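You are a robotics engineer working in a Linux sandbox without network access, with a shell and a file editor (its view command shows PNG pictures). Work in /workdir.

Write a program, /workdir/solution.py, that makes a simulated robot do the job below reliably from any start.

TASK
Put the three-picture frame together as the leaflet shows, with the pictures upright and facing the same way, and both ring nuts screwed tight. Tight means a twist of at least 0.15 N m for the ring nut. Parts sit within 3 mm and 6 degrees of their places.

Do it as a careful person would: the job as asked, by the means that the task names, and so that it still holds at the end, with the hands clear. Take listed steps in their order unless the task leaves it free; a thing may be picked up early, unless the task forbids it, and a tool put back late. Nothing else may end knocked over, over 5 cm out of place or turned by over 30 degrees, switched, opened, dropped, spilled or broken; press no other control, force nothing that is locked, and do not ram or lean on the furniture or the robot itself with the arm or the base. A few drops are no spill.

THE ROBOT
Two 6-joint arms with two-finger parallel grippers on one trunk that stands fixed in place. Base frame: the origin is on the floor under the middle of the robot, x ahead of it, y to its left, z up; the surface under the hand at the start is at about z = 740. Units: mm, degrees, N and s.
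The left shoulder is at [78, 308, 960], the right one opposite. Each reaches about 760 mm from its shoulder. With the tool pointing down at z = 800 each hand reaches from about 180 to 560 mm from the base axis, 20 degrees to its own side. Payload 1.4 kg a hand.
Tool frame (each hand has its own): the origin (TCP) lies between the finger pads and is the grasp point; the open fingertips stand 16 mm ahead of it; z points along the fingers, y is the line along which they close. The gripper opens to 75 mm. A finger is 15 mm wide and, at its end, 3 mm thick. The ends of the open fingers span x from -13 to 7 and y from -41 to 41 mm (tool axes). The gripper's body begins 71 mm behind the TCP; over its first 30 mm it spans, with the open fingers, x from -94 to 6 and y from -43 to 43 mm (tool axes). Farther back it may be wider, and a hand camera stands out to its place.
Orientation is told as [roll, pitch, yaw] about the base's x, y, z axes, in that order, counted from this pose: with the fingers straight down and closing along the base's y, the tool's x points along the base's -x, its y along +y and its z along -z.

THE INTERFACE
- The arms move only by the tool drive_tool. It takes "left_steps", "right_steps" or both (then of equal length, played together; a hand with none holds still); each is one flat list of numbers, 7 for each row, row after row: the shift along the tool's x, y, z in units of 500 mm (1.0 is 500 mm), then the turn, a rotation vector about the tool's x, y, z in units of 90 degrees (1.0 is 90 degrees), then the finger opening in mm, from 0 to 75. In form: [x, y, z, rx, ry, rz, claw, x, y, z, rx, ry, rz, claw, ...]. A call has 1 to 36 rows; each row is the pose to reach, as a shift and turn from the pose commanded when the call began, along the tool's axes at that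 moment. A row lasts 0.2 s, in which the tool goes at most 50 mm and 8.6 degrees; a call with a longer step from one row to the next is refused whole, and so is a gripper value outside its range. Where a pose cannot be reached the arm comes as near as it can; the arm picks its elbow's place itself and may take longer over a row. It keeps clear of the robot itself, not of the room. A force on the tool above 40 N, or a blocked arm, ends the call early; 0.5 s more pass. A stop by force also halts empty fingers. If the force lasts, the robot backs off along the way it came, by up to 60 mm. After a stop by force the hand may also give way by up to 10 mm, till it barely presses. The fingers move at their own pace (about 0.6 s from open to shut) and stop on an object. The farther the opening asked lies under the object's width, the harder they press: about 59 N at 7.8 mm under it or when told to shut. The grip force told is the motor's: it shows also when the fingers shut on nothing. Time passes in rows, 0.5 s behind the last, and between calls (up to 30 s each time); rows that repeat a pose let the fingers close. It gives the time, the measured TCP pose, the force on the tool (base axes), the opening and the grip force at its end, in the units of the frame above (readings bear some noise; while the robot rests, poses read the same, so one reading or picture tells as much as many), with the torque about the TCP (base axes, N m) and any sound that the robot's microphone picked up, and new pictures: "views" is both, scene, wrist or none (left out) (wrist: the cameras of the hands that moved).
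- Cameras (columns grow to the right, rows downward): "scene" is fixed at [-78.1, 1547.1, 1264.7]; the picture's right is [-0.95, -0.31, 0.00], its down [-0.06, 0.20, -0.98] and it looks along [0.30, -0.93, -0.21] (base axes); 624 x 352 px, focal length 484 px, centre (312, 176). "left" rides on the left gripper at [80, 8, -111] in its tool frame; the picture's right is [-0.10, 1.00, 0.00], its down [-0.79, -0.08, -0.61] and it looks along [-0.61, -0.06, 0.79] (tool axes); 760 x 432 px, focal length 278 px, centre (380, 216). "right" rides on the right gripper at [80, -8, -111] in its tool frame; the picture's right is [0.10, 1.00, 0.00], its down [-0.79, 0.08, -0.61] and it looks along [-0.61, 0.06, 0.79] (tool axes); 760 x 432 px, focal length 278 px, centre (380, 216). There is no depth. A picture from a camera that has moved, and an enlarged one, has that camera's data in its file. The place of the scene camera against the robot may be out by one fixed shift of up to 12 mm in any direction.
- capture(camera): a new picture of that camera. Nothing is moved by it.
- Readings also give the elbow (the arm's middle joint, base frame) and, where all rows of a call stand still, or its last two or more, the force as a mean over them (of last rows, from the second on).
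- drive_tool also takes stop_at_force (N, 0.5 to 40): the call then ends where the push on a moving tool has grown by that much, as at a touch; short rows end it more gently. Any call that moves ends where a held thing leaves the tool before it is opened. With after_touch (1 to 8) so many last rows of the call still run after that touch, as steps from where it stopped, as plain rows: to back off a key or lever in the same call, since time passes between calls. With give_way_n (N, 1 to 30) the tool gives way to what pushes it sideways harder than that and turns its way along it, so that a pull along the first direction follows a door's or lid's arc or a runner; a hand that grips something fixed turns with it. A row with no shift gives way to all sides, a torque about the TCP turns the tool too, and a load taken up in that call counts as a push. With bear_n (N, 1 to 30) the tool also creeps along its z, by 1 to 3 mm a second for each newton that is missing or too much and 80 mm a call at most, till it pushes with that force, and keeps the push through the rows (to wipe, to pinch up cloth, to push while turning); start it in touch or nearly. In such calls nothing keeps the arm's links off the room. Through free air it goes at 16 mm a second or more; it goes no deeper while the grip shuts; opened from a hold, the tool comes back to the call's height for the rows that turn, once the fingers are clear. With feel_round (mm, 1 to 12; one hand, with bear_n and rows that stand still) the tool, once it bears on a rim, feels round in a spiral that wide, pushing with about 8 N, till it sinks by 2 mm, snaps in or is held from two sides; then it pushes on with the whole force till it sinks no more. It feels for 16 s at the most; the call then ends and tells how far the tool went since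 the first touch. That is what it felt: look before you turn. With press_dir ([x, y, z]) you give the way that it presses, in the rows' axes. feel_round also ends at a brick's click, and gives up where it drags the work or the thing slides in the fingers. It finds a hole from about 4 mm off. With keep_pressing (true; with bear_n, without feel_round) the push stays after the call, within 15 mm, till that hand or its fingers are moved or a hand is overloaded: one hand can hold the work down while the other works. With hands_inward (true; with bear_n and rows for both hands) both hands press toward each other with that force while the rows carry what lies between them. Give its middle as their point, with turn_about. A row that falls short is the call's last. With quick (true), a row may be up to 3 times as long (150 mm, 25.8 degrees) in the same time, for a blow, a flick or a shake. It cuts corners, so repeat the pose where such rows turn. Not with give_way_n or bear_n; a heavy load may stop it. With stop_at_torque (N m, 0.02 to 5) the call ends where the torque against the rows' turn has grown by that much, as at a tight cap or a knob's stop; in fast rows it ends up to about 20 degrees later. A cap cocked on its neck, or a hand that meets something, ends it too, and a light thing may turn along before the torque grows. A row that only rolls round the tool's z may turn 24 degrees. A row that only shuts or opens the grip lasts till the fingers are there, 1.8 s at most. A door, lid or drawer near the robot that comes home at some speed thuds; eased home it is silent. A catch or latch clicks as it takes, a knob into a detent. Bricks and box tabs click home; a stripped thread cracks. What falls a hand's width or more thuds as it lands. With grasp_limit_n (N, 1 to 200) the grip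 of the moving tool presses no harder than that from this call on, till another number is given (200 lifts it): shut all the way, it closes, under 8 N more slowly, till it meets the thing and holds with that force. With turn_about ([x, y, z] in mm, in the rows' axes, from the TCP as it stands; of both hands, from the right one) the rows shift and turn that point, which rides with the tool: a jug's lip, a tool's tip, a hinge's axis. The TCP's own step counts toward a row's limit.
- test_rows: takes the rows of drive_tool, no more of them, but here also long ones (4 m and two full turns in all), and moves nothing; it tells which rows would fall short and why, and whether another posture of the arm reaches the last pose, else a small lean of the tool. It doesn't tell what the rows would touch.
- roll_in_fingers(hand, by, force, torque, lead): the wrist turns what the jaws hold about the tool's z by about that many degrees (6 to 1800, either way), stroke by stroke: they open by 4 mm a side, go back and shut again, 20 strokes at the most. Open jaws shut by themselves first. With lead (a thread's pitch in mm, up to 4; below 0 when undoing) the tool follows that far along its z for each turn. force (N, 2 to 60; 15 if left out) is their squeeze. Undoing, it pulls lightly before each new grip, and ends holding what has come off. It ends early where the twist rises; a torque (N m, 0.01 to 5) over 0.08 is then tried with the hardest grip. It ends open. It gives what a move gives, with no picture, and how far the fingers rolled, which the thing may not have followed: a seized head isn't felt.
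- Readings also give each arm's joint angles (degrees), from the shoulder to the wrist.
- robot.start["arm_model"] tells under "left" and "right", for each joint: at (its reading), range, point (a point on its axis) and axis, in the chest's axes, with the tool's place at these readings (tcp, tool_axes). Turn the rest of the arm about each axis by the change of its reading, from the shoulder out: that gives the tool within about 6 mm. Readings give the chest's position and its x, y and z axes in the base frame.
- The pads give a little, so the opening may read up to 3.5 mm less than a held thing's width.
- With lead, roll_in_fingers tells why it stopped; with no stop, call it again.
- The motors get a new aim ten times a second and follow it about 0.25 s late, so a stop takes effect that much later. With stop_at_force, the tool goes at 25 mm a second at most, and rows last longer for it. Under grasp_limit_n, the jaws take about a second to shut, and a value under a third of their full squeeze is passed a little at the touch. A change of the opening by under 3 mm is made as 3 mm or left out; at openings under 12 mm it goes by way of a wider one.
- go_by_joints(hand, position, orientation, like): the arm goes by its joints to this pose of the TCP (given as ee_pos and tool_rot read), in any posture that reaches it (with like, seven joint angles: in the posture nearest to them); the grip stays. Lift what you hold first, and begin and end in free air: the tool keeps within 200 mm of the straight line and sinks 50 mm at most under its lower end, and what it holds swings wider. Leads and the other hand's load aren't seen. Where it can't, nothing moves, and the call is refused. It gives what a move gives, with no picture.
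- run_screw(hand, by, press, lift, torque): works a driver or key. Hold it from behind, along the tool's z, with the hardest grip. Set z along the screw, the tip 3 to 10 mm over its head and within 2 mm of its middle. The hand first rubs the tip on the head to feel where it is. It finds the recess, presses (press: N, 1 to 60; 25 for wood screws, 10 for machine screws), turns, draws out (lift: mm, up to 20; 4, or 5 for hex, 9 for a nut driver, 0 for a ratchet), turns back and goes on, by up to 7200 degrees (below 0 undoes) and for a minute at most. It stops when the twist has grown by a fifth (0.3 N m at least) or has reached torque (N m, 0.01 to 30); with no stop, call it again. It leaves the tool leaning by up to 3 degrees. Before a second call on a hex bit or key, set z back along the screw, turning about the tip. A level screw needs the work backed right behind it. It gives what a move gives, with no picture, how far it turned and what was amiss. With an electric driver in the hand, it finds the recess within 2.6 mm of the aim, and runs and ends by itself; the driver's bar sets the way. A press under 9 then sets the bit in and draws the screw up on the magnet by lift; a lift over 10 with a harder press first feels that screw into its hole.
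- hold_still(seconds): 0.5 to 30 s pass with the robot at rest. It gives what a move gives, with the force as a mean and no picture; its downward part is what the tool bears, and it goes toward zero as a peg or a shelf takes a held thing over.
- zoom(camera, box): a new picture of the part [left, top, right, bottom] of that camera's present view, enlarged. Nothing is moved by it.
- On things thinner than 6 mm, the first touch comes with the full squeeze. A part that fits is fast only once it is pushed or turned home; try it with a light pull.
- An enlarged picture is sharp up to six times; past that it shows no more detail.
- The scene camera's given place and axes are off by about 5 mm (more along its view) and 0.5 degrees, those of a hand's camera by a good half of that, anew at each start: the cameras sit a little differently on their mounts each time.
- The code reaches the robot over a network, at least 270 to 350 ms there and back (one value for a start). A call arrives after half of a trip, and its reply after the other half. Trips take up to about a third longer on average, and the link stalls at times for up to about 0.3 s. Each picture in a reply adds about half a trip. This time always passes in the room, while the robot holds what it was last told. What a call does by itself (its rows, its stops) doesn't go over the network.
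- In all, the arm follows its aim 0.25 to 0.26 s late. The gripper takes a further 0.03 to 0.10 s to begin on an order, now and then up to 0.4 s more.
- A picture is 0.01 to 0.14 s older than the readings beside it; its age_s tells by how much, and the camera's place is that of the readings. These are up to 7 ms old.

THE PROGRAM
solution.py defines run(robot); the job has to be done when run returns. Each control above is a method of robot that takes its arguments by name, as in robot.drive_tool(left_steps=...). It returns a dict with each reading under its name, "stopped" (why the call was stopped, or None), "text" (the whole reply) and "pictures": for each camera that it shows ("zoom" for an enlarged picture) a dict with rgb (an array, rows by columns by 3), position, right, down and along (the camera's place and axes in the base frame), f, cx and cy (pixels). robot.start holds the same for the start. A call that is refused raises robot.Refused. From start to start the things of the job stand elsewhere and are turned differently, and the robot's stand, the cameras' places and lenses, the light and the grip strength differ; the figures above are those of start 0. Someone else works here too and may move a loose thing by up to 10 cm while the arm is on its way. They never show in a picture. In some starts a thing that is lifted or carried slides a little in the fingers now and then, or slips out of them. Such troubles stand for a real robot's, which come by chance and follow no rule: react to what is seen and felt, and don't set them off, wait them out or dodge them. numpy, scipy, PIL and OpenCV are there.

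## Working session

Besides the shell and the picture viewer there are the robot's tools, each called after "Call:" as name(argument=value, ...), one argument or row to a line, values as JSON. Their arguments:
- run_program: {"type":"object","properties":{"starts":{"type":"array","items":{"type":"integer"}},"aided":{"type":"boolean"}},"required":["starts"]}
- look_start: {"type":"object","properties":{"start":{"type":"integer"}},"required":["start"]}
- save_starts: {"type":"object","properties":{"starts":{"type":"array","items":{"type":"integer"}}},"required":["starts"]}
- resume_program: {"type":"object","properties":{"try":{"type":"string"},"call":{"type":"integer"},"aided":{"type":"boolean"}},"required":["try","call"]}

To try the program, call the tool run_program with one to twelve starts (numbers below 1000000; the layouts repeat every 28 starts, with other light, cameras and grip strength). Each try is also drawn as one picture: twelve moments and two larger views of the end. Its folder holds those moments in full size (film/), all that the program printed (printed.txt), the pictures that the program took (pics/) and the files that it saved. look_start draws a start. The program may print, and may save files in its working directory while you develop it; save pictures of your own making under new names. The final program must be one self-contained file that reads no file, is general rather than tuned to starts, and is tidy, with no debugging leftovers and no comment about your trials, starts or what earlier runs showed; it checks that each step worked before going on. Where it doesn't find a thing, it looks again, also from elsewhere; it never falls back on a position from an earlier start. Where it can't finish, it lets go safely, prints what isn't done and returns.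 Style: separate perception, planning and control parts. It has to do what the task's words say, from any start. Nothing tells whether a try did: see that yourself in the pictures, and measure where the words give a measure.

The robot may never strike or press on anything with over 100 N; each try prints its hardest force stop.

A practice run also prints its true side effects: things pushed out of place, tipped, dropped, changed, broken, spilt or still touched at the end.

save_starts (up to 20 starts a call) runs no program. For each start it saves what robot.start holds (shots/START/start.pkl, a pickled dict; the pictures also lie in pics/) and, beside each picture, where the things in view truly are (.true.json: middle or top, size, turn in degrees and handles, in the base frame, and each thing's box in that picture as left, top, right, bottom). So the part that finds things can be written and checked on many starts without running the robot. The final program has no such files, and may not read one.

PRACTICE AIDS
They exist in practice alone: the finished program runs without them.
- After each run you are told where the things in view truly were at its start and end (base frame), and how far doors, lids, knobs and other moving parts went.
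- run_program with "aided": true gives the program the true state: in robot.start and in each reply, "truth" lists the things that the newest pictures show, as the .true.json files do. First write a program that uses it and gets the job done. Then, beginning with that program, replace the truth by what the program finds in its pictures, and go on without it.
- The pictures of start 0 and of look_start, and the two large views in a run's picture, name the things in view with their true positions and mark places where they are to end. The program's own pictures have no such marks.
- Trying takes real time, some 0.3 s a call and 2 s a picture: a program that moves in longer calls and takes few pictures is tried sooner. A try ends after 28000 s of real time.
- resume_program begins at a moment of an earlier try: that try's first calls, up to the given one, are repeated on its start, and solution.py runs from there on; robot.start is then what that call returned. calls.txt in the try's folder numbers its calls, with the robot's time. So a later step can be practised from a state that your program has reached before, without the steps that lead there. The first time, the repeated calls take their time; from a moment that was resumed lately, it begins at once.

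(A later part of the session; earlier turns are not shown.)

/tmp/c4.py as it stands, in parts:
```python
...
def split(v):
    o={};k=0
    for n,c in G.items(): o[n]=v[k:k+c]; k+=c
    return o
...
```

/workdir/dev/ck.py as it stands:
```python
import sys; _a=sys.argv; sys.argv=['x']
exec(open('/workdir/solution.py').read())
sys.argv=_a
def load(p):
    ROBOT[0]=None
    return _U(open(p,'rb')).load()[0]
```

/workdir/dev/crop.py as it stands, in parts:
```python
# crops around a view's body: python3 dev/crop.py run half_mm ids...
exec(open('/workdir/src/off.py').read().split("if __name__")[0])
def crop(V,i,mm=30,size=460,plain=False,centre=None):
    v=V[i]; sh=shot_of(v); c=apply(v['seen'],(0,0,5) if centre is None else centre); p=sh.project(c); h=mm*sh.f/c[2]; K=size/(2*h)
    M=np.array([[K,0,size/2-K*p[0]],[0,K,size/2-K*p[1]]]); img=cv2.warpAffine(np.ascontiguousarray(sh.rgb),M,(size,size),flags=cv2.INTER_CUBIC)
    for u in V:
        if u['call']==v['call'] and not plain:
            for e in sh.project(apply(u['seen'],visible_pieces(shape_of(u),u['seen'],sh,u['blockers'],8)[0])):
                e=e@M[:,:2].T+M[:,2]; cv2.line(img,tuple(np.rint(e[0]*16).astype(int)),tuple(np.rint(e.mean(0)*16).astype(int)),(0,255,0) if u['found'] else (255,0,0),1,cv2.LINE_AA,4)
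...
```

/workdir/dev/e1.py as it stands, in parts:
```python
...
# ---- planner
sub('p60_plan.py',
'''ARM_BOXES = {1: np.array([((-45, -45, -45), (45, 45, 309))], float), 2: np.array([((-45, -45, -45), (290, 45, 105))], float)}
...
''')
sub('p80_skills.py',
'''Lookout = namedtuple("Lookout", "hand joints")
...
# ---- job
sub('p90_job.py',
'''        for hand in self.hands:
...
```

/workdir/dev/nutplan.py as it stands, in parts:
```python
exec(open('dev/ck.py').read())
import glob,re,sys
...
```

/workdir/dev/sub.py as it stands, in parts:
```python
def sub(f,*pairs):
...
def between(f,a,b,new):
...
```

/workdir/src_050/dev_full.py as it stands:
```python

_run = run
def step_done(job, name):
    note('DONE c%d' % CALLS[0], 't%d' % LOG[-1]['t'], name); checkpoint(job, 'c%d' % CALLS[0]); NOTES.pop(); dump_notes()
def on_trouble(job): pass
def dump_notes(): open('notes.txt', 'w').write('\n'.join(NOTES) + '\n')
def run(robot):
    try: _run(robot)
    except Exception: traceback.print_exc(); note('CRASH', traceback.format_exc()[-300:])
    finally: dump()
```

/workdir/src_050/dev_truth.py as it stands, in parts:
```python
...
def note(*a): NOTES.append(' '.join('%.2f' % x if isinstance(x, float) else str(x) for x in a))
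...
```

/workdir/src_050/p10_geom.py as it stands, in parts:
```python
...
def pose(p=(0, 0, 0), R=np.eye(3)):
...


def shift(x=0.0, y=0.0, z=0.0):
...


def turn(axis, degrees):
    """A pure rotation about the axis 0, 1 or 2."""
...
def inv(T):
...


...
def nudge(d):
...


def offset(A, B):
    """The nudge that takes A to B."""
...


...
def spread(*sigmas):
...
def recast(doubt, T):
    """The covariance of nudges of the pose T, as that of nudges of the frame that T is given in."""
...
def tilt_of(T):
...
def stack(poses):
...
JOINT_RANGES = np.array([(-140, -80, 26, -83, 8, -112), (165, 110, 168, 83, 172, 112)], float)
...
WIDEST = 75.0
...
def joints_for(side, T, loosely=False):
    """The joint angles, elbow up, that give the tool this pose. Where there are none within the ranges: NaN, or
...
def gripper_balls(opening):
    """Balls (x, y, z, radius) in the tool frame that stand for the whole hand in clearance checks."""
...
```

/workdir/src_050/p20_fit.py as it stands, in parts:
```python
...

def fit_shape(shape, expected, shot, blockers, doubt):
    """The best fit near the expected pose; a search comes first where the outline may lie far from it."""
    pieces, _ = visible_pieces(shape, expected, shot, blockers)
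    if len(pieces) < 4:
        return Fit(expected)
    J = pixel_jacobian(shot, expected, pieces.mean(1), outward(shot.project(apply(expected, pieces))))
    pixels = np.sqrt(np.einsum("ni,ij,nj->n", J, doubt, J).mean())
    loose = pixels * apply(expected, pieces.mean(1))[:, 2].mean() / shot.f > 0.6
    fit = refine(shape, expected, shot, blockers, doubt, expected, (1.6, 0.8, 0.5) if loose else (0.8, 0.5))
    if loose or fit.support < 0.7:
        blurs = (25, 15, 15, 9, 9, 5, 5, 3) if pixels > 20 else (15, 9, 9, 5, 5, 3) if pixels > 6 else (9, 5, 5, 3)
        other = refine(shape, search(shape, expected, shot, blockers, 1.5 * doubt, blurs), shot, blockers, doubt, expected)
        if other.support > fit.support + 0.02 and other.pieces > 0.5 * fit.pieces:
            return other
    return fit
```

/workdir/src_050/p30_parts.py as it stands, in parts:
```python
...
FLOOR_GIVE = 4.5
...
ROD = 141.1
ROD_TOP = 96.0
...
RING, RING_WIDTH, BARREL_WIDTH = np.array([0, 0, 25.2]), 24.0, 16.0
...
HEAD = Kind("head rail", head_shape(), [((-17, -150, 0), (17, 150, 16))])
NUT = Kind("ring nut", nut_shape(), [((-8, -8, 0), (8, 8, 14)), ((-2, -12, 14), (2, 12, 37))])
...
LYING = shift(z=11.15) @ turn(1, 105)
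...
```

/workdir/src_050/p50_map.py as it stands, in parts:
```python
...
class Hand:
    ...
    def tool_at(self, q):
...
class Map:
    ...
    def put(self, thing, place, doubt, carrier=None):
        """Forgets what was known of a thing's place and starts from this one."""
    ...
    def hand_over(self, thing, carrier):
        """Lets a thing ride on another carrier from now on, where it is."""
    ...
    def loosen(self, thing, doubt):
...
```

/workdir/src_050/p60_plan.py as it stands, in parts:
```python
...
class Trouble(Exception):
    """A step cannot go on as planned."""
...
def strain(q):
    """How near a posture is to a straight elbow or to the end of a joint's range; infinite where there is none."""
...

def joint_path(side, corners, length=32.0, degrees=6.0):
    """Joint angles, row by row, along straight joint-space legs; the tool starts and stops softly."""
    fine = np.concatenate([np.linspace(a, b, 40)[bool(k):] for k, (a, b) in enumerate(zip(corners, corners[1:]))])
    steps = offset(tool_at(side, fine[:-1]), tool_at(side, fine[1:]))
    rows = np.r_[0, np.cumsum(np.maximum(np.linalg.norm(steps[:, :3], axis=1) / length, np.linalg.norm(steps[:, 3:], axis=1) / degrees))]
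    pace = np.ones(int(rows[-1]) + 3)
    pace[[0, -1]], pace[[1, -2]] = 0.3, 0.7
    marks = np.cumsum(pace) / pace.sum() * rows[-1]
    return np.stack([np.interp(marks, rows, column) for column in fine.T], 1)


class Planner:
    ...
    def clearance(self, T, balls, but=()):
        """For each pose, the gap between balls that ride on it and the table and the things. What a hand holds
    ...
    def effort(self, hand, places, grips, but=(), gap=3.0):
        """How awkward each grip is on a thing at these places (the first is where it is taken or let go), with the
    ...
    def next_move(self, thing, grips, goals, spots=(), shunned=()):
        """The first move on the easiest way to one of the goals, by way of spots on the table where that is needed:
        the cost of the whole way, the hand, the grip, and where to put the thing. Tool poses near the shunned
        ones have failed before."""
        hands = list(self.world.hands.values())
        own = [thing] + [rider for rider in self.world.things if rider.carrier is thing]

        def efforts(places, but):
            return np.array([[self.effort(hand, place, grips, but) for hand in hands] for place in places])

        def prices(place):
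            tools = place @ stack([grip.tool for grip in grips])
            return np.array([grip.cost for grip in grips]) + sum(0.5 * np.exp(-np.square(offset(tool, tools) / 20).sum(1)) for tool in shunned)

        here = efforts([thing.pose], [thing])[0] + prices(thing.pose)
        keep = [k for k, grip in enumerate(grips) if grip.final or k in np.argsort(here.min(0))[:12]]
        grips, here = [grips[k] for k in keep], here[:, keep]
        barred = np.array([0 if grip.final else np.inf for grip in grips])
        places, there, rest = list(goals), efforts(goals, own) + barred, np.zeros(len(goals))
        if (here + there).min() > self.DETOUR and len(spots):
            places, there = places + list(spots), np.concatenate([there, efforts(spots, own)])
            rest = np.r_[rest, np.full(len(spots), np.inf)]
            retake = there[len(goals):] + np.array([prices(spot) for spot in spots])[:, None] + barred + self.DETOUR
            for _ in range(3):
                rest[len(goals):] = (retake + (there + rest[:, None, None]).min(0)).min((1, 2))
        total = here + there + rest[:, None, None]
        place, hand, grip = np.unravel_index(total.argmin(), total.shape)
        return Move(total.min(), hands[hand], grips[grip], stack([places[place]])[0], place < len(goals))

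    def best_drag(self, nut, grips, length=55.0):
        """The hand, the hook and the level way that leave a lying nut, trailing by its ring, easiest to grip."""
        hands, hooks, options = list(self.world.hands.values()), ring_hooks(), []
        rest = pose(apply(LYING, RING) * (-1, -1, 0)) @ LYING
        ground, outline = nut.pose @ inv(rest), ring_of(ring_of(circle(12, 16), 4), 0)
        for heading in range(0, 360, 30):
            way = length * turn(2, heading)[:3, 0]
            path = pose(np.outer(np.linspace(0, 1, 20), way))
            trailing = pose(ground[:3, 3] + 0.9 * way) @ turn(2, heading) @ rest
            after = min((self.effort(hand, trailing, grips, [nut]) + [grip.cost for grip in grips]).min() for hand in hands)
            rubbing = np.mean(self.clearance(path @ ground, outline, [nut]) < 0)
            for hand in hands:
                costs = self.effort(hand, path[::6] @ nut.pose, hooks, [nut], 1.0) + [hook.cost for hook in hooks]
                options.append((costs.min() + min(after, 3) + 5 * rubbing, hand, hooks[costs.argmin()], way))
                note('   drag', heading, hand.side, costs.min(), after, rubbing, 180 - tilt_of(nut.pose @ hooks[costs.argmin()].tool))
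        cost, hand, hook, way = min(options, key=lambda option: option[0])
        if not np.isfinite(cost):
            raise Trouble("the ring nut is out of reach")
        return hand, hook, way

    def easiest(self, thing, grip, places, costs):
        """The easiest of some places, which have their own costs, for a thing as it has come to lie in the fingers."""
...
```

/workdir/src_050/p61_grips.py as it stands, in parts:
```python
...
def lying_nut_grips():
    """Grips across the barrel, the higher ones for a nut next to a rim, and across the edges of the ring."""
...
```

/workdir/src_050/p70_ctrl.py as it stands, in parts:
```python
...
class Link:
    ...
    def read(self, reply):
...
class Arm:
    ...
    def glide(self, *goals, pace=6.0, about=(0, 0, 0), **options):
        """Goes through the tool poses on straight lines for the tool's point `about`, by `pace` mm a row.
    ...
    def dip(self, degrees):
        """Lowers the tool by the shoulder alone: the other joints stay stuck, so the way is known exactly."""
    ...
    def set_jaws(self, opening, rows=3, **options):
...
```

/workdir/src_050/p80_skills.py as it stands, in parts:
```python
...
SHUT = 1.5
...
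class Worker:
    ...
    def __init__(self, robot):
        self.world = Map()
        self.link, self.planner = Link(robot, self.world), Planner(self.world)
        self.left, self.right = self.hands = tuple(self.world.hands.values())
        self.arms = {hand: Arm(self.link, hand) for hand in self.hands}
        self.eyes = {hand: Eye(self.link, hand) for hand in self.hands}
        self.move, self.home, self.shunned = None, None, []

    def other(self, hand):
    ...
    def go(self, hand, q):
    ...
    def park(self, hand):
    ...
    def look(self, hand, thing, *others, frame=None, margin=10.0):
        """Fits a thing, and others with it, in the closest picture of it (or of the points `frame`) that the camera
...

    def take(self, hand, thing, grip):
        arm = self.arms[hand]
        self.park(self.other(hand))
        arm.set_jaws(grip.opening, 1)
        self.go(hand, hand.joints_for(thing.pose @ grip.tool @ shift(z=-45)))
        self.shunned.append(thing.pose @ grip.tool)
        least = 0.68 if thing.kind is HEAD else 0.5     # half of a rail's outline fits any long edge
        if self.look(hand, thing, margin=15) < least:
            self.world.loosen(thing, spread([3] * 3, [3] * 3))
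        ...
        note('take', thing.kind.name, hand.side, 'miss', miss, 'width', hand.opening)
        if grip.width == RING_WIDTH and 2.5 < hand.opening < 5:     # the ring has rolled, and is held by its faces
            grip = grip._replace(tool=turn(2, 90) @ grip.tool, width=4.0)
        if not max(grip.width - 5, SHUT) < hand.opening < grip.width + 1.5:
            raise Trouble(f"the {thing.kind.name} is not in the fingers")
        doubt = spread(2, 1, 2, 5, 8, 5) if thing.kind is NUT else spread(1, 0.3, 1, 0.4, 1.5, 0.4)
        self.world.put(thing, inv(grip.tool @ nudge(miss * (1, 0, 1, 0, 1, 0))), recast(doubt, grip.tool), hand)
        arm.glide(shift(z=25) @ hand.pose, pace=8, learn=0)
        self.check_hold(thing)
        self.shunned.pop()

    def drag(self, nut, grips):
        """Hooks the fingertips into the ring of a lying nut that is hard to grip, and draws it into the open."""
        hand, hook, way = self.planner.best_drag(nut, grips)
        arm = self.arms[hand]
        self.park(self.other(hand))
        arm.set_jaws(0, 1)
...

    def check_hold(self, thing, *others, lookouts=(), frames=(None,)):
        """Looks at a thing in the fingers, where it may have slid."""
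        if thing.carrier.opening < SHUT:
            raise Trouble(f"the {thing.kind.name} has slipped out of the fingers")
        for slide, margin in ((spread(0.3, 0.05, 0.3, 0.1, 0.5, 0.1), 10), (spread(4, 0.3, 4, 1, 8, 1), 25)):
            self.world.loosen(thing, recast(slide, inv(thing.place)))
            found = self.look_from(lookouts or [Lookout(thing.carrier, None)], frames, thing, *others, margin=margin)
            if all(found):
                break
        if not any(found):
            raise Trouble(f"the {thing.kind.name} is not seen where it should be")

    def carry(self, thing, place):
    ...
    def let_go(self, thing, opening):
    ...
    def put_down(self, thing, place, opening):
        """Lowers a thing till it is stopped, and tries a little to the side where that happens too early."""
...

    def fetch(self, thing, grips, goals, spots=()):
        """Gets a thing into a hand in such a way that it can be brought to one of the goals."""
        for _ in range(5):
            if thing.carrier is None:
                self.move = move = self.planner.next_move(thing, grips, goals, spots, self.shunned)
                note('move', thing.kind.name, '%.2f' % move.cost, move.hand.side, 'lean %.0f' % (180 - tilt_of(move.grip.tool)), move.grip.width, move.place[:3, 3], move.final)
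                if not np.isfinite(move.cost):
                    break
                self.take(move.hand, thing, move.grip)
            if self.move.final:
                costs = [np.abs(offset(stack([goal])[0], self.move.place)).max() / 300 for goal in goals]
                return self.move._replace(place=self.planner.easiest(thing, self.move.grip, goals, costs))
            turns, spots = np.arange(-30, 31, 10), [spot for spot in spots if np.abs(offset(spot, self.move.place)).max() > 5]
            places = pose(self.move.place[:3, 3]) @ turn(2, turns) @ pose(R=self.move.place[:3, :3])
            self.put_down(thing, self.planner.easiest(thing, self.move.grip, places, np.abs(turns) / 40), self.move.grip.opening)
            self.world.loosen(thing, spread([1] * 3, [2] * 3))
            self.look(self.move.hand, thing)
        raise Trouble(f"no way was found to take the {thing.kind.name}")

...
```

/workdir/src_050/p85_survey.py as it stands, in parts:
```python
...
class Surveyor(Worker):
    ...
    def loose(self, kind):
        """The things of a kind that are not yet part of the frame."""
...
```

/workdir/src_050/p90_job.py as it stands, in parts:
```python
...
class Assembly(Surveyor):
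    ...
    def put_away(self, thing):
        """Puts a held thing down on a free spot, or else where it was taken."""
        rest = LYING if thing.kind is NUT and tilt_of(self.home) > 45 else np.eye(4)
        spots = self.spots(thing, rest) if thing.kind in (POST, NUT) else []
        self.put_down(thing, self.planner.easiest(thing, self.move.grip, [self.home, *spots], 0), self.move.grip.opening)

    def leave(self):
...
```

```bash
cd /workdir && W=170 ./nt 050_start121 | awk '/DONE.*head rail/{f=1} f' | grep "^move\|^take\|TROUBLE\|DONE\|hook\|dragged\|put down\|D v.*nut" | cut -c1-150 | head -50; for s in 122 123; do W=170 ./nt 050_start$s | grep -v "  aim\|level\|twist\|nut z" | grep -B6 -A22 "^TROUBLE" | cut -c1-150; done
```

```text
DONE c436 t755 the head rail
D v450 l ring nut score 0.69  sup [0.85 0.84 0.84] 50 at 553,322 tilt 2 dz 0 true 7
move ring nut 1.16 left lean 93 16.00 [442.42 334.40 756.17] False
take ring nut left miss [-1.03 -1.92 -0.55 0.25 -0.53 0.40] width 14.70
put down 5 [1.55 -1.64 1.43]
move ring nut 1.02 left lean 105 16.00 [442.42 334.40 756.17] False
take ring nut left miss [0.64 1.26 0.27 -0.08 0.27 0.12] width 15.40
put down 5 [-0.70 -0.06 1.25]
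move ring nut 1.51 left lean 104 16.00 [532.27 329.16 756.21] False
take ring nut left miss [0.16 -0.71 -1.69 0.39 0.41 -0.34] width 14.70
put down 5 [0.71 -1.16 0.53]
move ring nut 2.67 left lean 119 16.00 [310.51 -100.78 751.28] False
take ring nut left miss [0.15 3.60 -1.28 -0.60 0.18 0.31] width 14.70
put down 5 [1.00 -4.03 0.34]
move ring nut 2.82 right lean 90 16.00 [525.86 -31.89 750.98] False
take ring nut right miss [0.27 -1.26 -0.20 -0.24 -0.07 0.32] width 14.40
put down 5 [2.29 0.64 0.39]
TROUBLE c521 no way was found to take the ring nut
D v491 l ring nut score 0.66  sup [0.85 0.85 0.85] 45 at 568,124 tilt 1 dz -6 true 14
D v492 l ring nut score 0.48 LOST sup [0.31 0.30 0.30] 39 at 283,-356 tilt 7 dz 6 true 398
D v493 l ring nut score 0.40 LOST sup [0.49 0.45 0.41] 27 at 403,292 tilt 17 dz -6 true 234
D v497 l ring nut score 0.30 LOST sup [0.18 0.16 0.16] 22 at 601,277 tilt 4 dz -1 true 144
D v498 l ring nut score 0.28 LOST sup [0.21 0.20 0.19] 42 at 598,223 tilt 3 dz 1 true 91
D v499 l ring nut score 0.27 LOST sup [0.28 0.27 0.23] 31 at 604,394 tilt 3 dz 0 true 261
D v500 l ring nut score 0.27 LOST sup [0.18 0.18 0.17] 36 at 601,343 tilt 2 dz -0 true 209
D v518 r ring nut score 0.66 LOST sup [0.29 0.28 0.26] 43 at 481,-356 tilt 4 dz -1 true 314
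D v519 r ring nut score 0.62 LOST sup [0.28 0.21 0.21] 41 at 484,-407 tilt 8 dz -0 true 364
D v520 r ring nut score 0.50 LOST sup [0.19 0.18 0.17] 40 at 487,-380 tilt 17 dz 1 true 337
D v521 r ring nut score 0.37 LOST sup [0.29 0.26 0.26] 39 at 493,-425 tilt 11 dz -0 true 381
D v522 r ring nut score 0.25 LOST sup [0.29 0.28 0.24] 41 at 478,-335 tilt 12 dz 4 true 294
D v526 r ring nut score 0.33 LOST sup [0.40 0.18 0.15] 41 at 562,-359 tilt 4 dz 0 true 314
D v534 l ring nut score 0.89  sup [0.76 0.76 0.75] 41 at 526,-35 tilt 0 dz -4 true 13
D v540 r ring nut score 0.81  sup [0.88 0.88 0.88] 50 at 529,-41 tilt 1 dz -5 true 6
move ring nut 1.04 right lean 73 24.00 [413.96 -173.04 868.10] True
take ring nut right miss [0.78 2.38 -0.06 -0.36 0.27 -0.30] width 22.70
DONE c587 t1062 putting on the right ring nut
DONE c666 t1313 running down the right ring nut
D v612 l ring nut score 0.90  sup [0.85 0.85 0.83] 47 at 571,127 tilt 0 dz -6 true 9
move ring nut 1.30 left lean 79 17.88 [442.16 332.74 756.24] False
take ring nut left miss [-0.62 0.82 -0.14 -0.35 -0.10 0.25] width 14.40
put down 5 [-2.06 -2.15 0.39]
move ring nut 0.99 left lean 105 16.00 [442.16 332.74 756.24] False
take ring nut left miss [-0.28 1.27 0.73 -0.13 0.16 0.44] width 15.70
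put down 5 [0.31 0.01 0.74]
move ring nut 0.34 left lean 73 24.00 [416.16 109.11 867.82] True
take ring nut left miss [-1.30 0.72 -0.67 -0.09 -0.28 -0.02] width 23.00
DONE c727 t1422 putting on the left ring nut
DONE c882 t1787 tightening the left ring nut
DONE c949 t1895 tightening the right ring nut
take ring nut left miss [-0.99 2.50 -0.71 -0.37 -0.39 0.29] width 15.40
put down 5 [0.19 -1.98 -0.51]
move ring nut 0.30 left lean 73 24.00 [471.96 -123.76 867.84] True
  near [0.78 -0.65 1.16 -0.21 0.06 -0.01]
take ring nut left miss [-0.79 -0.64 0.52 0.24 -0.02 -0.24] width 22.80
STOP 495 stopped in row 8 (left hand): the held thing left the tool; the commanded pose is now the measured one
TROUBLE c496 the left arm was stopped: stopped in row 8 (left hand): the held thing left the tool; the commanded pose is now the measured one
ORIENT left False 0.96/64 0.85/37 0.96/4 0.98/6 0.96/5 0.98/5
ORIENT left False 0.96/64 0.85/37 0.96/4 0.98/6 0.96/5 0.98/5
D v528 l leaflet score 0.88  sup [1.00] 30 at 760,120 tilt 3 dz -0 
D v529 l tray score 0.69  sup [0.85] 29 at 450,-320 tilt 1 dz -5 true 15
D v530 l ring nut score 0.71  sup [0.89 0.89 0.89] 51 at 391,-11 tilt 11 dz -4 true 6
D v531 l ring nut score 0.56  sup [0.82 0.80 0.52] 36 at 565,214 tilt 1 dz -8 true 5
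D v534 l tray score 0.90  sup [0.96] 49 at 460,360 tilt 1 dz 0 true 11
ORIENT right False 0.95/59 0.83/37 0.98/6 0.98/8 0.97/6 0.99/6
ORIENT right False 0.95/59 0.83/37 0.98/6 0.98/8 0.97/6 0.99/6
D v564 r ring nut score 0.75  sup [0.91 0.91 0.91] 48 at 403,-11 tilt 11 dz -5 true 8
move ring nut 1.08 left lean 112 17.88 [369.73 17.63 751.26] False
  near [-0.02 -1.17 0.08 -0.28 0.23 -0.44]
take ring nut left miss [0.65 0.94 -0.10 -0.10 0.18 -0.02] width 14.90
ROUTE short 1.25
put down 5 [0.50 0.02 -1.21]
move ring nut 0.33 left lean 73 24.00 [474.12 -124.07 867.80] True
  near [0.14 -0.74 -0.61 -0.02 -0.08 0.10]
take ring nut left miss [-0.55 1.30 -0.20 0.14 -0.36 -0.32] width 22.80
  view [1.00 -0.05 -0.01] [30.11 268.84 -100.77] q [58.14 43.31 83.03 -1.98 142.97 23.93]
  PECK c567 [-0.01 0.56 -4.58]
  nut at [0.07 0.62 -4.61 1.53 -1.45 -0.14]
SETTLED ring nut True [-0.01 -0.00 0.35 -0.11 -1.49 -0.24] ([465.0, -121.0, 887.0], -91.0, 0)
take ring nut left miss [2.36 -2.65 -0.65 0.48 0.19 0.66] width 15.30
put down 5 [-2.76 -2.13 -0.86]
move ring nut 1.03 left lean 90 16.00 [387.99 -29.03 751.14] False
  near [1.21 -0.16 -1.33 -0.91 -0.36 -0.04]
take ring nut left miss [-0.88 1.25 -0.29 -0.05 -0.44 -0.00] width 14.30
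STOP 743 stopped in row 4 (left hand): the held thing left the tool; the commanded pose is now the measured one
TROUBLE c744 the left arm was stopped: stopped in row 4 (left hand): the held thing left the tool; the commanded pose is now the measured one
ORIENT left False 0.80/33 0.84/36 0.00/0 0.00/0 0.00/0 0.96/8
ORIENT left False 0.80/33 0.84/36 0.00/0 0.00/0 0.00/0 0.96/8
D v875 l tray score 0.91  sup [0.99] 34 at 490,280 tilt 0 dz 1 true 17
D v876 l tray score 0.84  sup [0.96] 32 at 470,-360 tilt 0 dz 1 true 7
D v877 l ring nut score 0.98  sup [0.93 0.93 0.93] 45 at 499,283 tilt 0 dz -1 true 23
D v883 l leaflet score 0.79  sup [0.99] 27 at 820,20 tilt 3 dz -1 
ORIENT right False 0.83/40 0.88/40 1.00/4 0.99/6 0.81/4 0.93/6
ORIENT right False 0.83/40 0.88/40 1.00/4 0.99/6 0.81/4 0.93/6
D v909 l ring nut score 0.87  sup [0.88 0.88 0.88] 50 at 499,283 tilt 1 dz -0 true 23
move ring nut 0.74 left lean 73 24.00 [493.73 112.98 867.85] True
  near [-0.25 0.49 0.32 -0.16 0.38 -0.03]
take ring nut left miss [-1.34 0.69 -0.68 -0.02 0.58 -0.33] width 22.80
ROUTE short 2.00
  view [0.97 0.24 -0.11] [-21.54 268.90 -91.89] q [40.20 18.90 117.38 -14.69 143.22 28.31]
  PECK c790 [0.01 0.29 -3.02]
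  nut at [0.24 0.12 -2.45 1.31 0.13 0.35]
  nut at [0.29 0.18 -2.89 1.38 -0.17 0.37]
  nut at [0.63 0.28 -4.28 1.09 -0.49 0.40]
SETTLED ring nut True [-0.01 0.05 0.24 -0.38 -0.67 -0.77] ([515.0, 111.0, 887.0], 113.0, 0)
DONE c801 t1430 putting on the left ring nut
swing left 60.00 -110.00 10.00
ROUTE short 7.45
```

```bash
cd /workdir && python3 dev/crop.py runs/050_start127 40 778 779 780 781 782 790; tail -12 runs/050_start127/notes.txt | cut -c1-160
```

```text
TROUBLE c717 the ring nut is not seen where it should be
TROUBLE c718 the left arm cannot reach
  v787 l ring nut z3.5 sup 0.67 18 LOST [6.40 -32.87 14.66 -43.53 -18.29 -22.82] sd [3.00 10.50 8.60 16.00 5.30 5.30] 0.2s
  v788 l ring nut z2.3 sup 0.82 15 LOST [5.89 -36.64 14.64 -51.08 -17.55 -18.00] sd [3.10 11.90 9.80 17.90 5.40 5.40] 0.1s
TROUBLE c721 the ring nut is not seen where it should be
TROUBLE c722 the left arm cannot reach
  v789 l ring nut z3.5 sup 0.11 34 LOST [-2.72 -7.46 1.31 -3.85 4.62 0.51] sd [3.10 11.90 9.80 17.90 5.40 5.40] 0.2s
  v790 l ring nut z2.3 sup 0.76 18  [6.25 -32.77 15.43 -55.36 -12.89 -19.42] sd [3.10 13.10 10.90 19.60 5.50 5.50] 0.1s
TROUBLE c725 the left arm cannot reach
TROUBLE c726 the left arm cannot reach
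  v791 l ring nut z3.5 sup 0.66 16  [0.12 0.23 -3.48 7.80 6.38 -5.47] sd [0.40 1.40 1.60 5.50 3.00 4.50] 0.1s
TROUBLE c728 the left arm cannot reach
```

View /workdir/view/a.png

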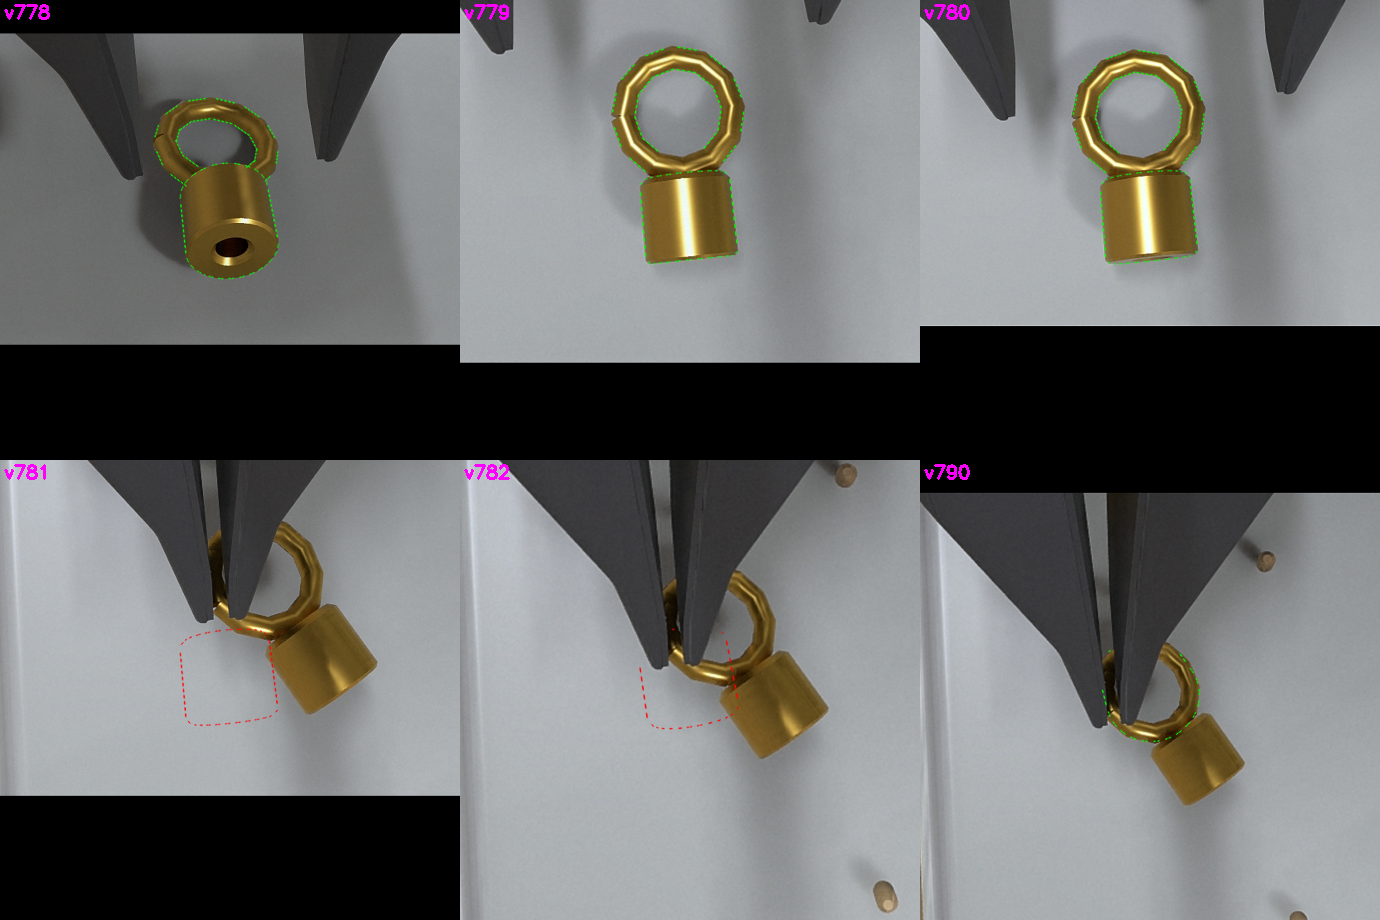

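```bash
cd /workdir && awk '/DONE.*head rail/{f=1} /TROUBLE/{f=0} f' runs/050_start121/notes.txt | grep -A1 "put down" | grep " v" | cut -c1-120; cat > /tmp/t.py <<'E'
exec(open('dev/ck.py').read())
import re
j=load('runs/050_start121/c436.pkl'); V=pickle.load(open('runs/050_start121/views.pkl','rb'))
L=open('runs/050_start121/notes.txt').read().split('\n')
ids=[]
for n,l in enumerate(L):
    if l.startswith('move ring nut'):
        ids.append(int(re.match(r'  v(\d+)',L[n+1]).group(1)))
nut=min(j.loose(NUT),key=lambda n:n.pose[0,3]); y=-ROD
goals=[j.foot.pose@shift(0,y,ROD_TOP)@shift(z=np.array([-5,12]))@turn(2,yaw) for yaw in range(0,360,20)]
grips,spots=lying_nut_grips(),j.spots(nut,LYING)
def heading(T): return np.degrees(np.arctan2(T[1,2],T[0,2]))
for i in ids[:5]:
    T=V[i]['camera']@V[i]['expected']; j.world.put(nut,T,spread([1]*3,[1]*3))
    m=j.planner.next_move(nut,grips,goals,spots,[])
    d=[ (j.planner.effort(h,T,grips[:1],[nut])[0], min(j.planner.effort(h,g,grips[:1],[nut])[0] for g in goals)) for h in j.hands]
    print(i,T[:3,3],'heading %.0f'%heading(T),'x',T[:3,0],'y',T[:3,1],'-> %.2f'%m.cost,m.hand.side,m.place[:3,3],'%.0f'%heading(m.place),m.final,np.round(d,2).ravel())
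print(LYING)
E
python3 /tmp/t.py
```

```text
  v455 l ring nut z4.7 sup 0.93 65  [0.25 0.08 0.25 0.28 -0.46 -0.50] sd [1.70 1.60 1.70 2.50 2.30 2.80] 0.3s
  v460 l ring nut z4.2 sup 0.89 74  [0.76 0.74 -0.08 -1.18 -2.15 -9.95] sd [1.60 1.60 1.50 2.30 2.50 3.10] 0.2s
  v465 l ring nut z4.8 sup 0.90 55  [0.63 2.50 -0.00 3.11 -1.98 -10.51] sd [1.70 1.60 1.70 2.40 2.30 2.70] 0.2s
  v470 l ring nut z5.1 sup 0.90 54  [0.08 0.41 -1.31 -3.30 -2.37 -11.94] sd [1.70 1.50 1.80 3.10 2.30 3.60] 0.2s
  v475 r ring nut z3.8 sup 0.85 74  [-0.58 1.08 0.08 0.12 0.51 -0.05] sd [1.60 1.60 1.60 2.30 2.40 2.40] 0.2s
451 [550.11 309.37 754.61] heading 79 x [-0.05 -0.23 -0.97] y [-0.98 0.19 0.00] -> 1.16 left [442.33 334.41 756.18] -93 False [inf 0.02 inf 0.50]
456 [443.74 332.80 757.63] heading -104 x [0.06 0.24 -0.97] y [0.97 -0.24 -0.00] -> 0.95 left [442.33 334.41 756.18] -93 False [inf 0.02 inf 0.50]
461 [441.21 333.92 756.53] heading 88 x [0.13 -0.23 -0.96] y [-0.99 0.00 -0.13] -> 1.01 left [442.33 334.41 756.18] -93 False [inf 0.02 inf 0.50]
466 [534.77 328.22 756.42] heading -96 x [-0.15 0.23 -0.96] y [0.98 -0.07 -0.17] -> 1.00 left [442.33 334.41 756.18] -93 False [inf 0.02 inf 0.50]
471 [311.77 -103.43 752.02] heading -87 x [-0.19 0.20 -0.96] y [0.98 0.10 -0.17] -> 1.01 left [442.33 334.41 756.18] -93 False [inf 0.02 inf 0.50]
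[[-0.26 0.00 0.97 0.00]
 [0.00 1.00 0.00 0.00]
 [-0.97 0.00 -0.26 11.15]
 [0.00 0.00 0.00 1.00]]
```

```bash
cd /workdir && cat >> /tmp/t.py <<'E'
def stance(T): return T @ turn(2, -np.degrees(np.arctan2(T[2, 1], -T[2, 0])))
h=j.left; g=grips[0]
for i in ids[1:4]:
    T=V[i]['camera']@V[i]['expected']; j.world.put(nut,T,spread([1]*3,[1]*3))
    for name,P in (('raw',T),('lev',stance(T))):
        tool=P@g.tool; ways=stack([tool@shift(z=-45),tool,shift(z=25)@tool]); q=h.joints_for(ways)
        print(i,name,'%.0f'%heading(P),strain(q),q[1],j.planner.clearance(ways,gripper_balls(g.opening),[nut]),j.planner.effort(h,P,[g],[nut]))
base=pose([442.33,334.41,756.18])
for hd in range(-140,-40,10):
    P=base@turn(2,hd)@pose(R=LYING[:3,:3]); tool=P@g.tool; ways=stack([tool@shift(z=-45),tool,shift(z=25)@tool]); q=h.joints_for(ways)
    print(hd,strain(q),q[1],j.planner.clearance(ways,gripper_balls(g.opening),[nut]),j.planner.effort(h,P,[g],[nut]))
print(JOINT_RANGES, FLOOR_GIVE)
E
python3 /tmp/t.py | tail -22
```

```text
[[-0.26 0.00 0.97 0.00]
 [0.00 1.00 0.00 0.00]
 [-0.97 0.00 -0.26 11.15]
 [0.00 0.00 0.00 1.00]]
456 raw -104 [0.00 0.00 0.00] [17.95 46.73 104.72 34.77 122.05 -85.34] [22.22 -1.99 16.51] [inf]
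456 lev -104 [0.00 0.00 0.00] [17.96 46.66 104.87 34.57 122.06 -85.37] [22.36 -2.01 16.47] [inf]
461 raw 88 [0.00 0.00 0.00] [-26.01 54.53 88.66 48.55 60.10 59.10] [24.11 -0.68 13.55] [inf]
461 lev 88 [0.02 0.00 0.00] [-24.70 59.80 77.70 60.97 63.68 59.32] [28.37 0.98 15.77] [inf]
466 raw -96 [inf inf inf] [nan nan nan nan nan nan] [38.44 2.44 27.44] [inf]
466 lev -96 [0.10 0.05 0.05] [14.38 67.28 60.86 60.13 120.11 -80.72] [33.63 6.42 24.10] [0.32]
-140 [inf inf inf] [nan nan nan nan nan nan] [27.59 -4.92 17.33] [inf]
-130 [inf inf inf] [nan nan nan nan nan nan] [25.86 -3.68 18.35] [inf]
-120 [0.00 0.17 0.17] [17.44 39.43 121.87 14.45 121.79 -104.97] [25.81 -5.22 16.32] [inf]
-110 [0.00 0.00 0.00] [18.00 43.82 111.94 26.51 122.62 -92.62] [25.80 -5.95 15.21] [inf]
-100 [0.00 0.00 0.00] [17.79 48.79 101.30 38.30 122.31 -81.12] [17.66 -2.06 14.92] [inf]
-90 [0.00 0.00 0.00] [16.97 54.24 90.00 49.66 121.09 -70.52] [19.25 5.20 16.59] [0.13]
-80 [0.02 0.00 0.00] [15.65 60.13 77.98 60.62 119.17 -60.80] [30.92 5.19 20.20] [0.13]
-70 [0.92 0.07 0.20] [13.95 66.60 64.87 71.38 116.71 -51.89] [29.70 -0.62 22.96] [inf]
-60 [inf 1.17 inf] [11.95 74.14 49.61 82.56 113.84 -43.68] [30.98 1.89 24.10] [inf]
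-50 [inf inf inf] [nan nan nan nan nan nan] [33.91 2.99 27.23] [inf]
[[-140.00 -80.00 26.00 -83.00 8.00 -112.00]
 [165.00 110.00 168.00 83.00 172.00 112.00]] 4.5
```

```bash
cd /workdir && python3 - <<'E'
import sys
sys.path.insert(0,'dev')
from sub import *
sub('p60_plan.py',
'''def joint_path(side''', '''def stance(thing):
    """The pose that grips are counted from. A lying nut may have rolled about its axis, but the fingers stay level."""
    T = thing.pose
    return T @ turn(2, np.degrees(np.arctan2(-T[2, 1], -T[2, 0]))) if thing.kind is NUT and tilt_of(T) > 45 else T


def joint_path(side''',
"here = efforts([thing.pose], [thing])[0] + prices(thing.pose)", "here = efforts([stance(thing)], [thing])[0] + prices(stance(thing))",
"ground, outline = nut.pose @ inv(rest),", "ground, outline = stance(nut) @ inv(rest),",
"path[::6] @ nut.pose, hooks", "path[::6] @ stance(nut), hooks")
between('p80_skills.py', "    def take(self, hand, thing, grip):", "    def check_hold(",
'''    def approach(self, hand, thing, grip):
        """Brings the open fingers around a thing; returns by how much they miss the grip."""
        arm = self.arms[hand]

        def tool(back=0.0):
            return stance(thing) @ grip.tool @ shift(z=-back)

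        self.park(self.other(hand))
        arm.set_jaws(grip.opening, 1)
        self.go(hand, hand.joints_for(tool(45)))
        self.shunned.append(tool())
        least = 0.68 if thing.kind is HEAD else 0.5     # half of a rail's outline fits any long edge
        if self.look(hand, thing, margin=15) < least:
            self.world.loosen(thing, spread([3] * 3, [3] * 3))
            if self.look(hand, thing, margin=25) < least:
                raise Trouble(f"the {thing.kind.name} is not where it was")
        room = min((grip.opening - grip.width) / 2 - 1.5, 3.0)
        for tries in range(7):
            arm.glide(tool(22), pace=8, learn=0.7)
            self.look(hand, thing)
            note('  near', offset(tool(22), hand.pose))
            if abs(offset(hand.pose, tool(22))[1]) < room + 0.08 * tries:
                break
            arm.glide(tool(40), pace=10, learn=0)
        arm.glide(shift(z=-grip.sink) @ tool(), pace=7, learn=0)
        high = (hand.pose - tool())[2, 3]
        if 1.7 < high < 5:
            arm.dip((high + grip.sink) / (hand.pose - hand.tool_at(hand.joints + np.eye(6)[1]))[2, 3])
            note('  lower', high, (hand.pose - tool())[2, 3])
        return offset(tool(), hand.pose)

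    def take(self, hand, thing, grip):
        arm, miss = self.arms[hand], self.approach(hand, thing, grip)
        if miss[2] < -4.5:
            note('take', thing.kind.name, hand.side, 'miss', miss)
            raise Trouble(f"the fingers do not get around the {thing.kind.name}")
        for rider in self.world.things:
            if rider.carrier is thing:
                self.world.hand_over(rider, None)
        self.home, self.taken = thing.pose, hand.pose
        tool = inv(thing.pose) @ stance(thing) @ grip.tool @ nudge(miss * (1, 0, 1, 0, 1, 0))
        arm.set_jaws(0, 2)
        note('take', thing.kind.name, hand.side, 'miss', miss, 'width', hand.opening)
        if grip.width == RING_WIDTH and 2.5 < hand.opening < 5:     # the ring has rolled, and is held by its faces
            tool = turn(2, 90) @ tool
        elif not max(grip.width - 5, SHUT) < hand.opening < grip.width + 1.5:
            raise Trouble(f"the {thing.kind.name} is not in the fingers")
        doubt = spread(2, 1, 2, 5, 8, 5) if thing.kind is NUT else spread(1, 0.3, 1, 0.4, 1.5, 0.4)
        self.world.put(thing, inv(tool), recast(doubt, tool), hand)
        arm.glide(shift(z=25) @ hand.pose, pace=8, learn=0)
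        self.check_hold(thing)
        self.shunned.pop()

    def drag(self, nut, grips):
        """Hooks the fingertips into the ring of a lying nut that is hard to grip, and draws it into the open."""
        hand, hook, way = self.planner.best_drag(nut, grips)
        arm = self.arms[hand]
        self.park(self.other(hand))
        arm.set_jaws(0, 1)
        self.go(hand, hand.joints_for(shift(z=35) @ stance(nut) @ hook.tool))
        for height in (22, 16, -hook.sink):
            if not self.look(hand, nut, margin=15) and height > 20:
                raise Trouble("the ring nut is not where it was")
            arm.glide(shift(z=height) @ stance(nut) @ hook.tool, learn=0.7 * (height > 0))
            note('  hook', height, hand.pose[:3, 3] - (stance(nut) @ hook.tool)[:3, 3])
        arm.glide(pose(way) @ shift(z=-hook.sink) @ stance(nut) @ hook.tool, pace=4, learn=0)
        note('  dragged', way, hand.pose[:3, 3] - (stance(nut) @ hook.tool)[:3, 3])
        self.world.put(nut, pose(way) @ nut.pose, spread([10] * 3, [30] * 3))
        arm.glide(shift(z=35) @ hand.pose, pace=8, learn=0)
        arm.set_jaws(WIDEST, 1)

''')
sub('p80_skills.py', "self.move, self.home, self.shunned = None, None, []", "self.move, self.home, self.taken, self.shunned = None, None, None, []",
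"np.abs(turns) / 40", "np.abs(turns) / 15",
'''    def fetch(self''', '''    def put_back(self, thing, opening):
        """Lets go of a thing with the hand just where it took it, however the thing lies in the fingers."""
        hand = thing.carrier
        self.world.put(thing, inv(self.taken) @ self.home, np.eye(6), hand)
        self.carry(thing, shift(z=20) @ self.home)
        self.arms[hand].glide(self.taken, pace=4, learn=0)
        self.let_go(thing, opening)

    def fetch(self''')
sub('p90_job.py',
'''        self.put_down(thing, self.planner.easiest(thing, self.move.grip, [self.home, *spots], 0), self.move.grip.opening)
''', '''        try:
            self.check_hold(thing)
            self.put_down(thing, self.planner.easiest(thing, self.move.grip, [self.home, *spots], 0), self.move.grip.opening)
        except Trouble:
            if not thing.carrier:
                raise
            self.put_back(thing, self.move.grip.opening)
''')
E
./mk.sh src/dev_truth.py src/dev_full.py; sed -n '/    def put(/,/    def loosen/p' src/p50_map.py; python3 dev/nutplan.py 'runs/050_*'
```

```text
    def put(self, thing, place, doubt, carrier=None):
        """Forgets what was known of a thing's place and starts from this one."""
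        thing.place, thing.carrier = place, carrier
        self.P[thing.block], self.P[:, thing.block] = 0, 0
        self.P[thing.block, thing.block] = doubt

    def hand_over(self, thing, carrier):
        """Lets a thing ride on another carrier from now on, where it is."""
        place, H = (thing.pose, thing.jacobian(len(self.P))) if carrier is None else self.relative(thing, carrier)[:2]
        self.P[thing.block] = H @ self.P
        self.P[:, thing.block] = self.P @ H.T
        thing.place, thing.carrier = place, carrier

    def loosen(self, thing, doubt):
050_start114 | 497,151 1.39(l14 r0 w16 z0) | 509,250 1.20(l15 r0 w16 z0)
050_start116 | 577,206 1.21(l34 r-15 w16 z0) | 601,134 1.13(l43 r-0 w16 z0)
050_start118 | 564,284 1.18(l15 r15 w18 z0) | 592,367 1.06(l15 r-15 w16 z0)
050_start120 | 534,161 1.23(l34 r-14 w16 z0) | 634,306 1.22(l44 r15 w18 z0)
050_start121 | 551,310 1.17(l19 r-15 w16 z0) | 569,111 1.21(l15 r-15 w16 z0)
050_start122 | 562,356 1.06(l31 r1 w16 z0) | 566,197 1.00(l19 r-15 w16 z0)
050_start123 | standing | 625,344 inf(l34 r23 w24 z2) NODRAG
050_start125 | 525,235 1.07(l15 r15 w16 z0) | 538,172 1.32(l14 r0 w24 z2)
050_start126 | 504,337 0.99(l0 r0 w16 z0) | 621,215 1.31(l34 r15 w18 z0)
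050_start127 | 527,286 1.00(l1 r1 w16 z0) | 553,318 1.50(l35 r-34 w16 z0)
```

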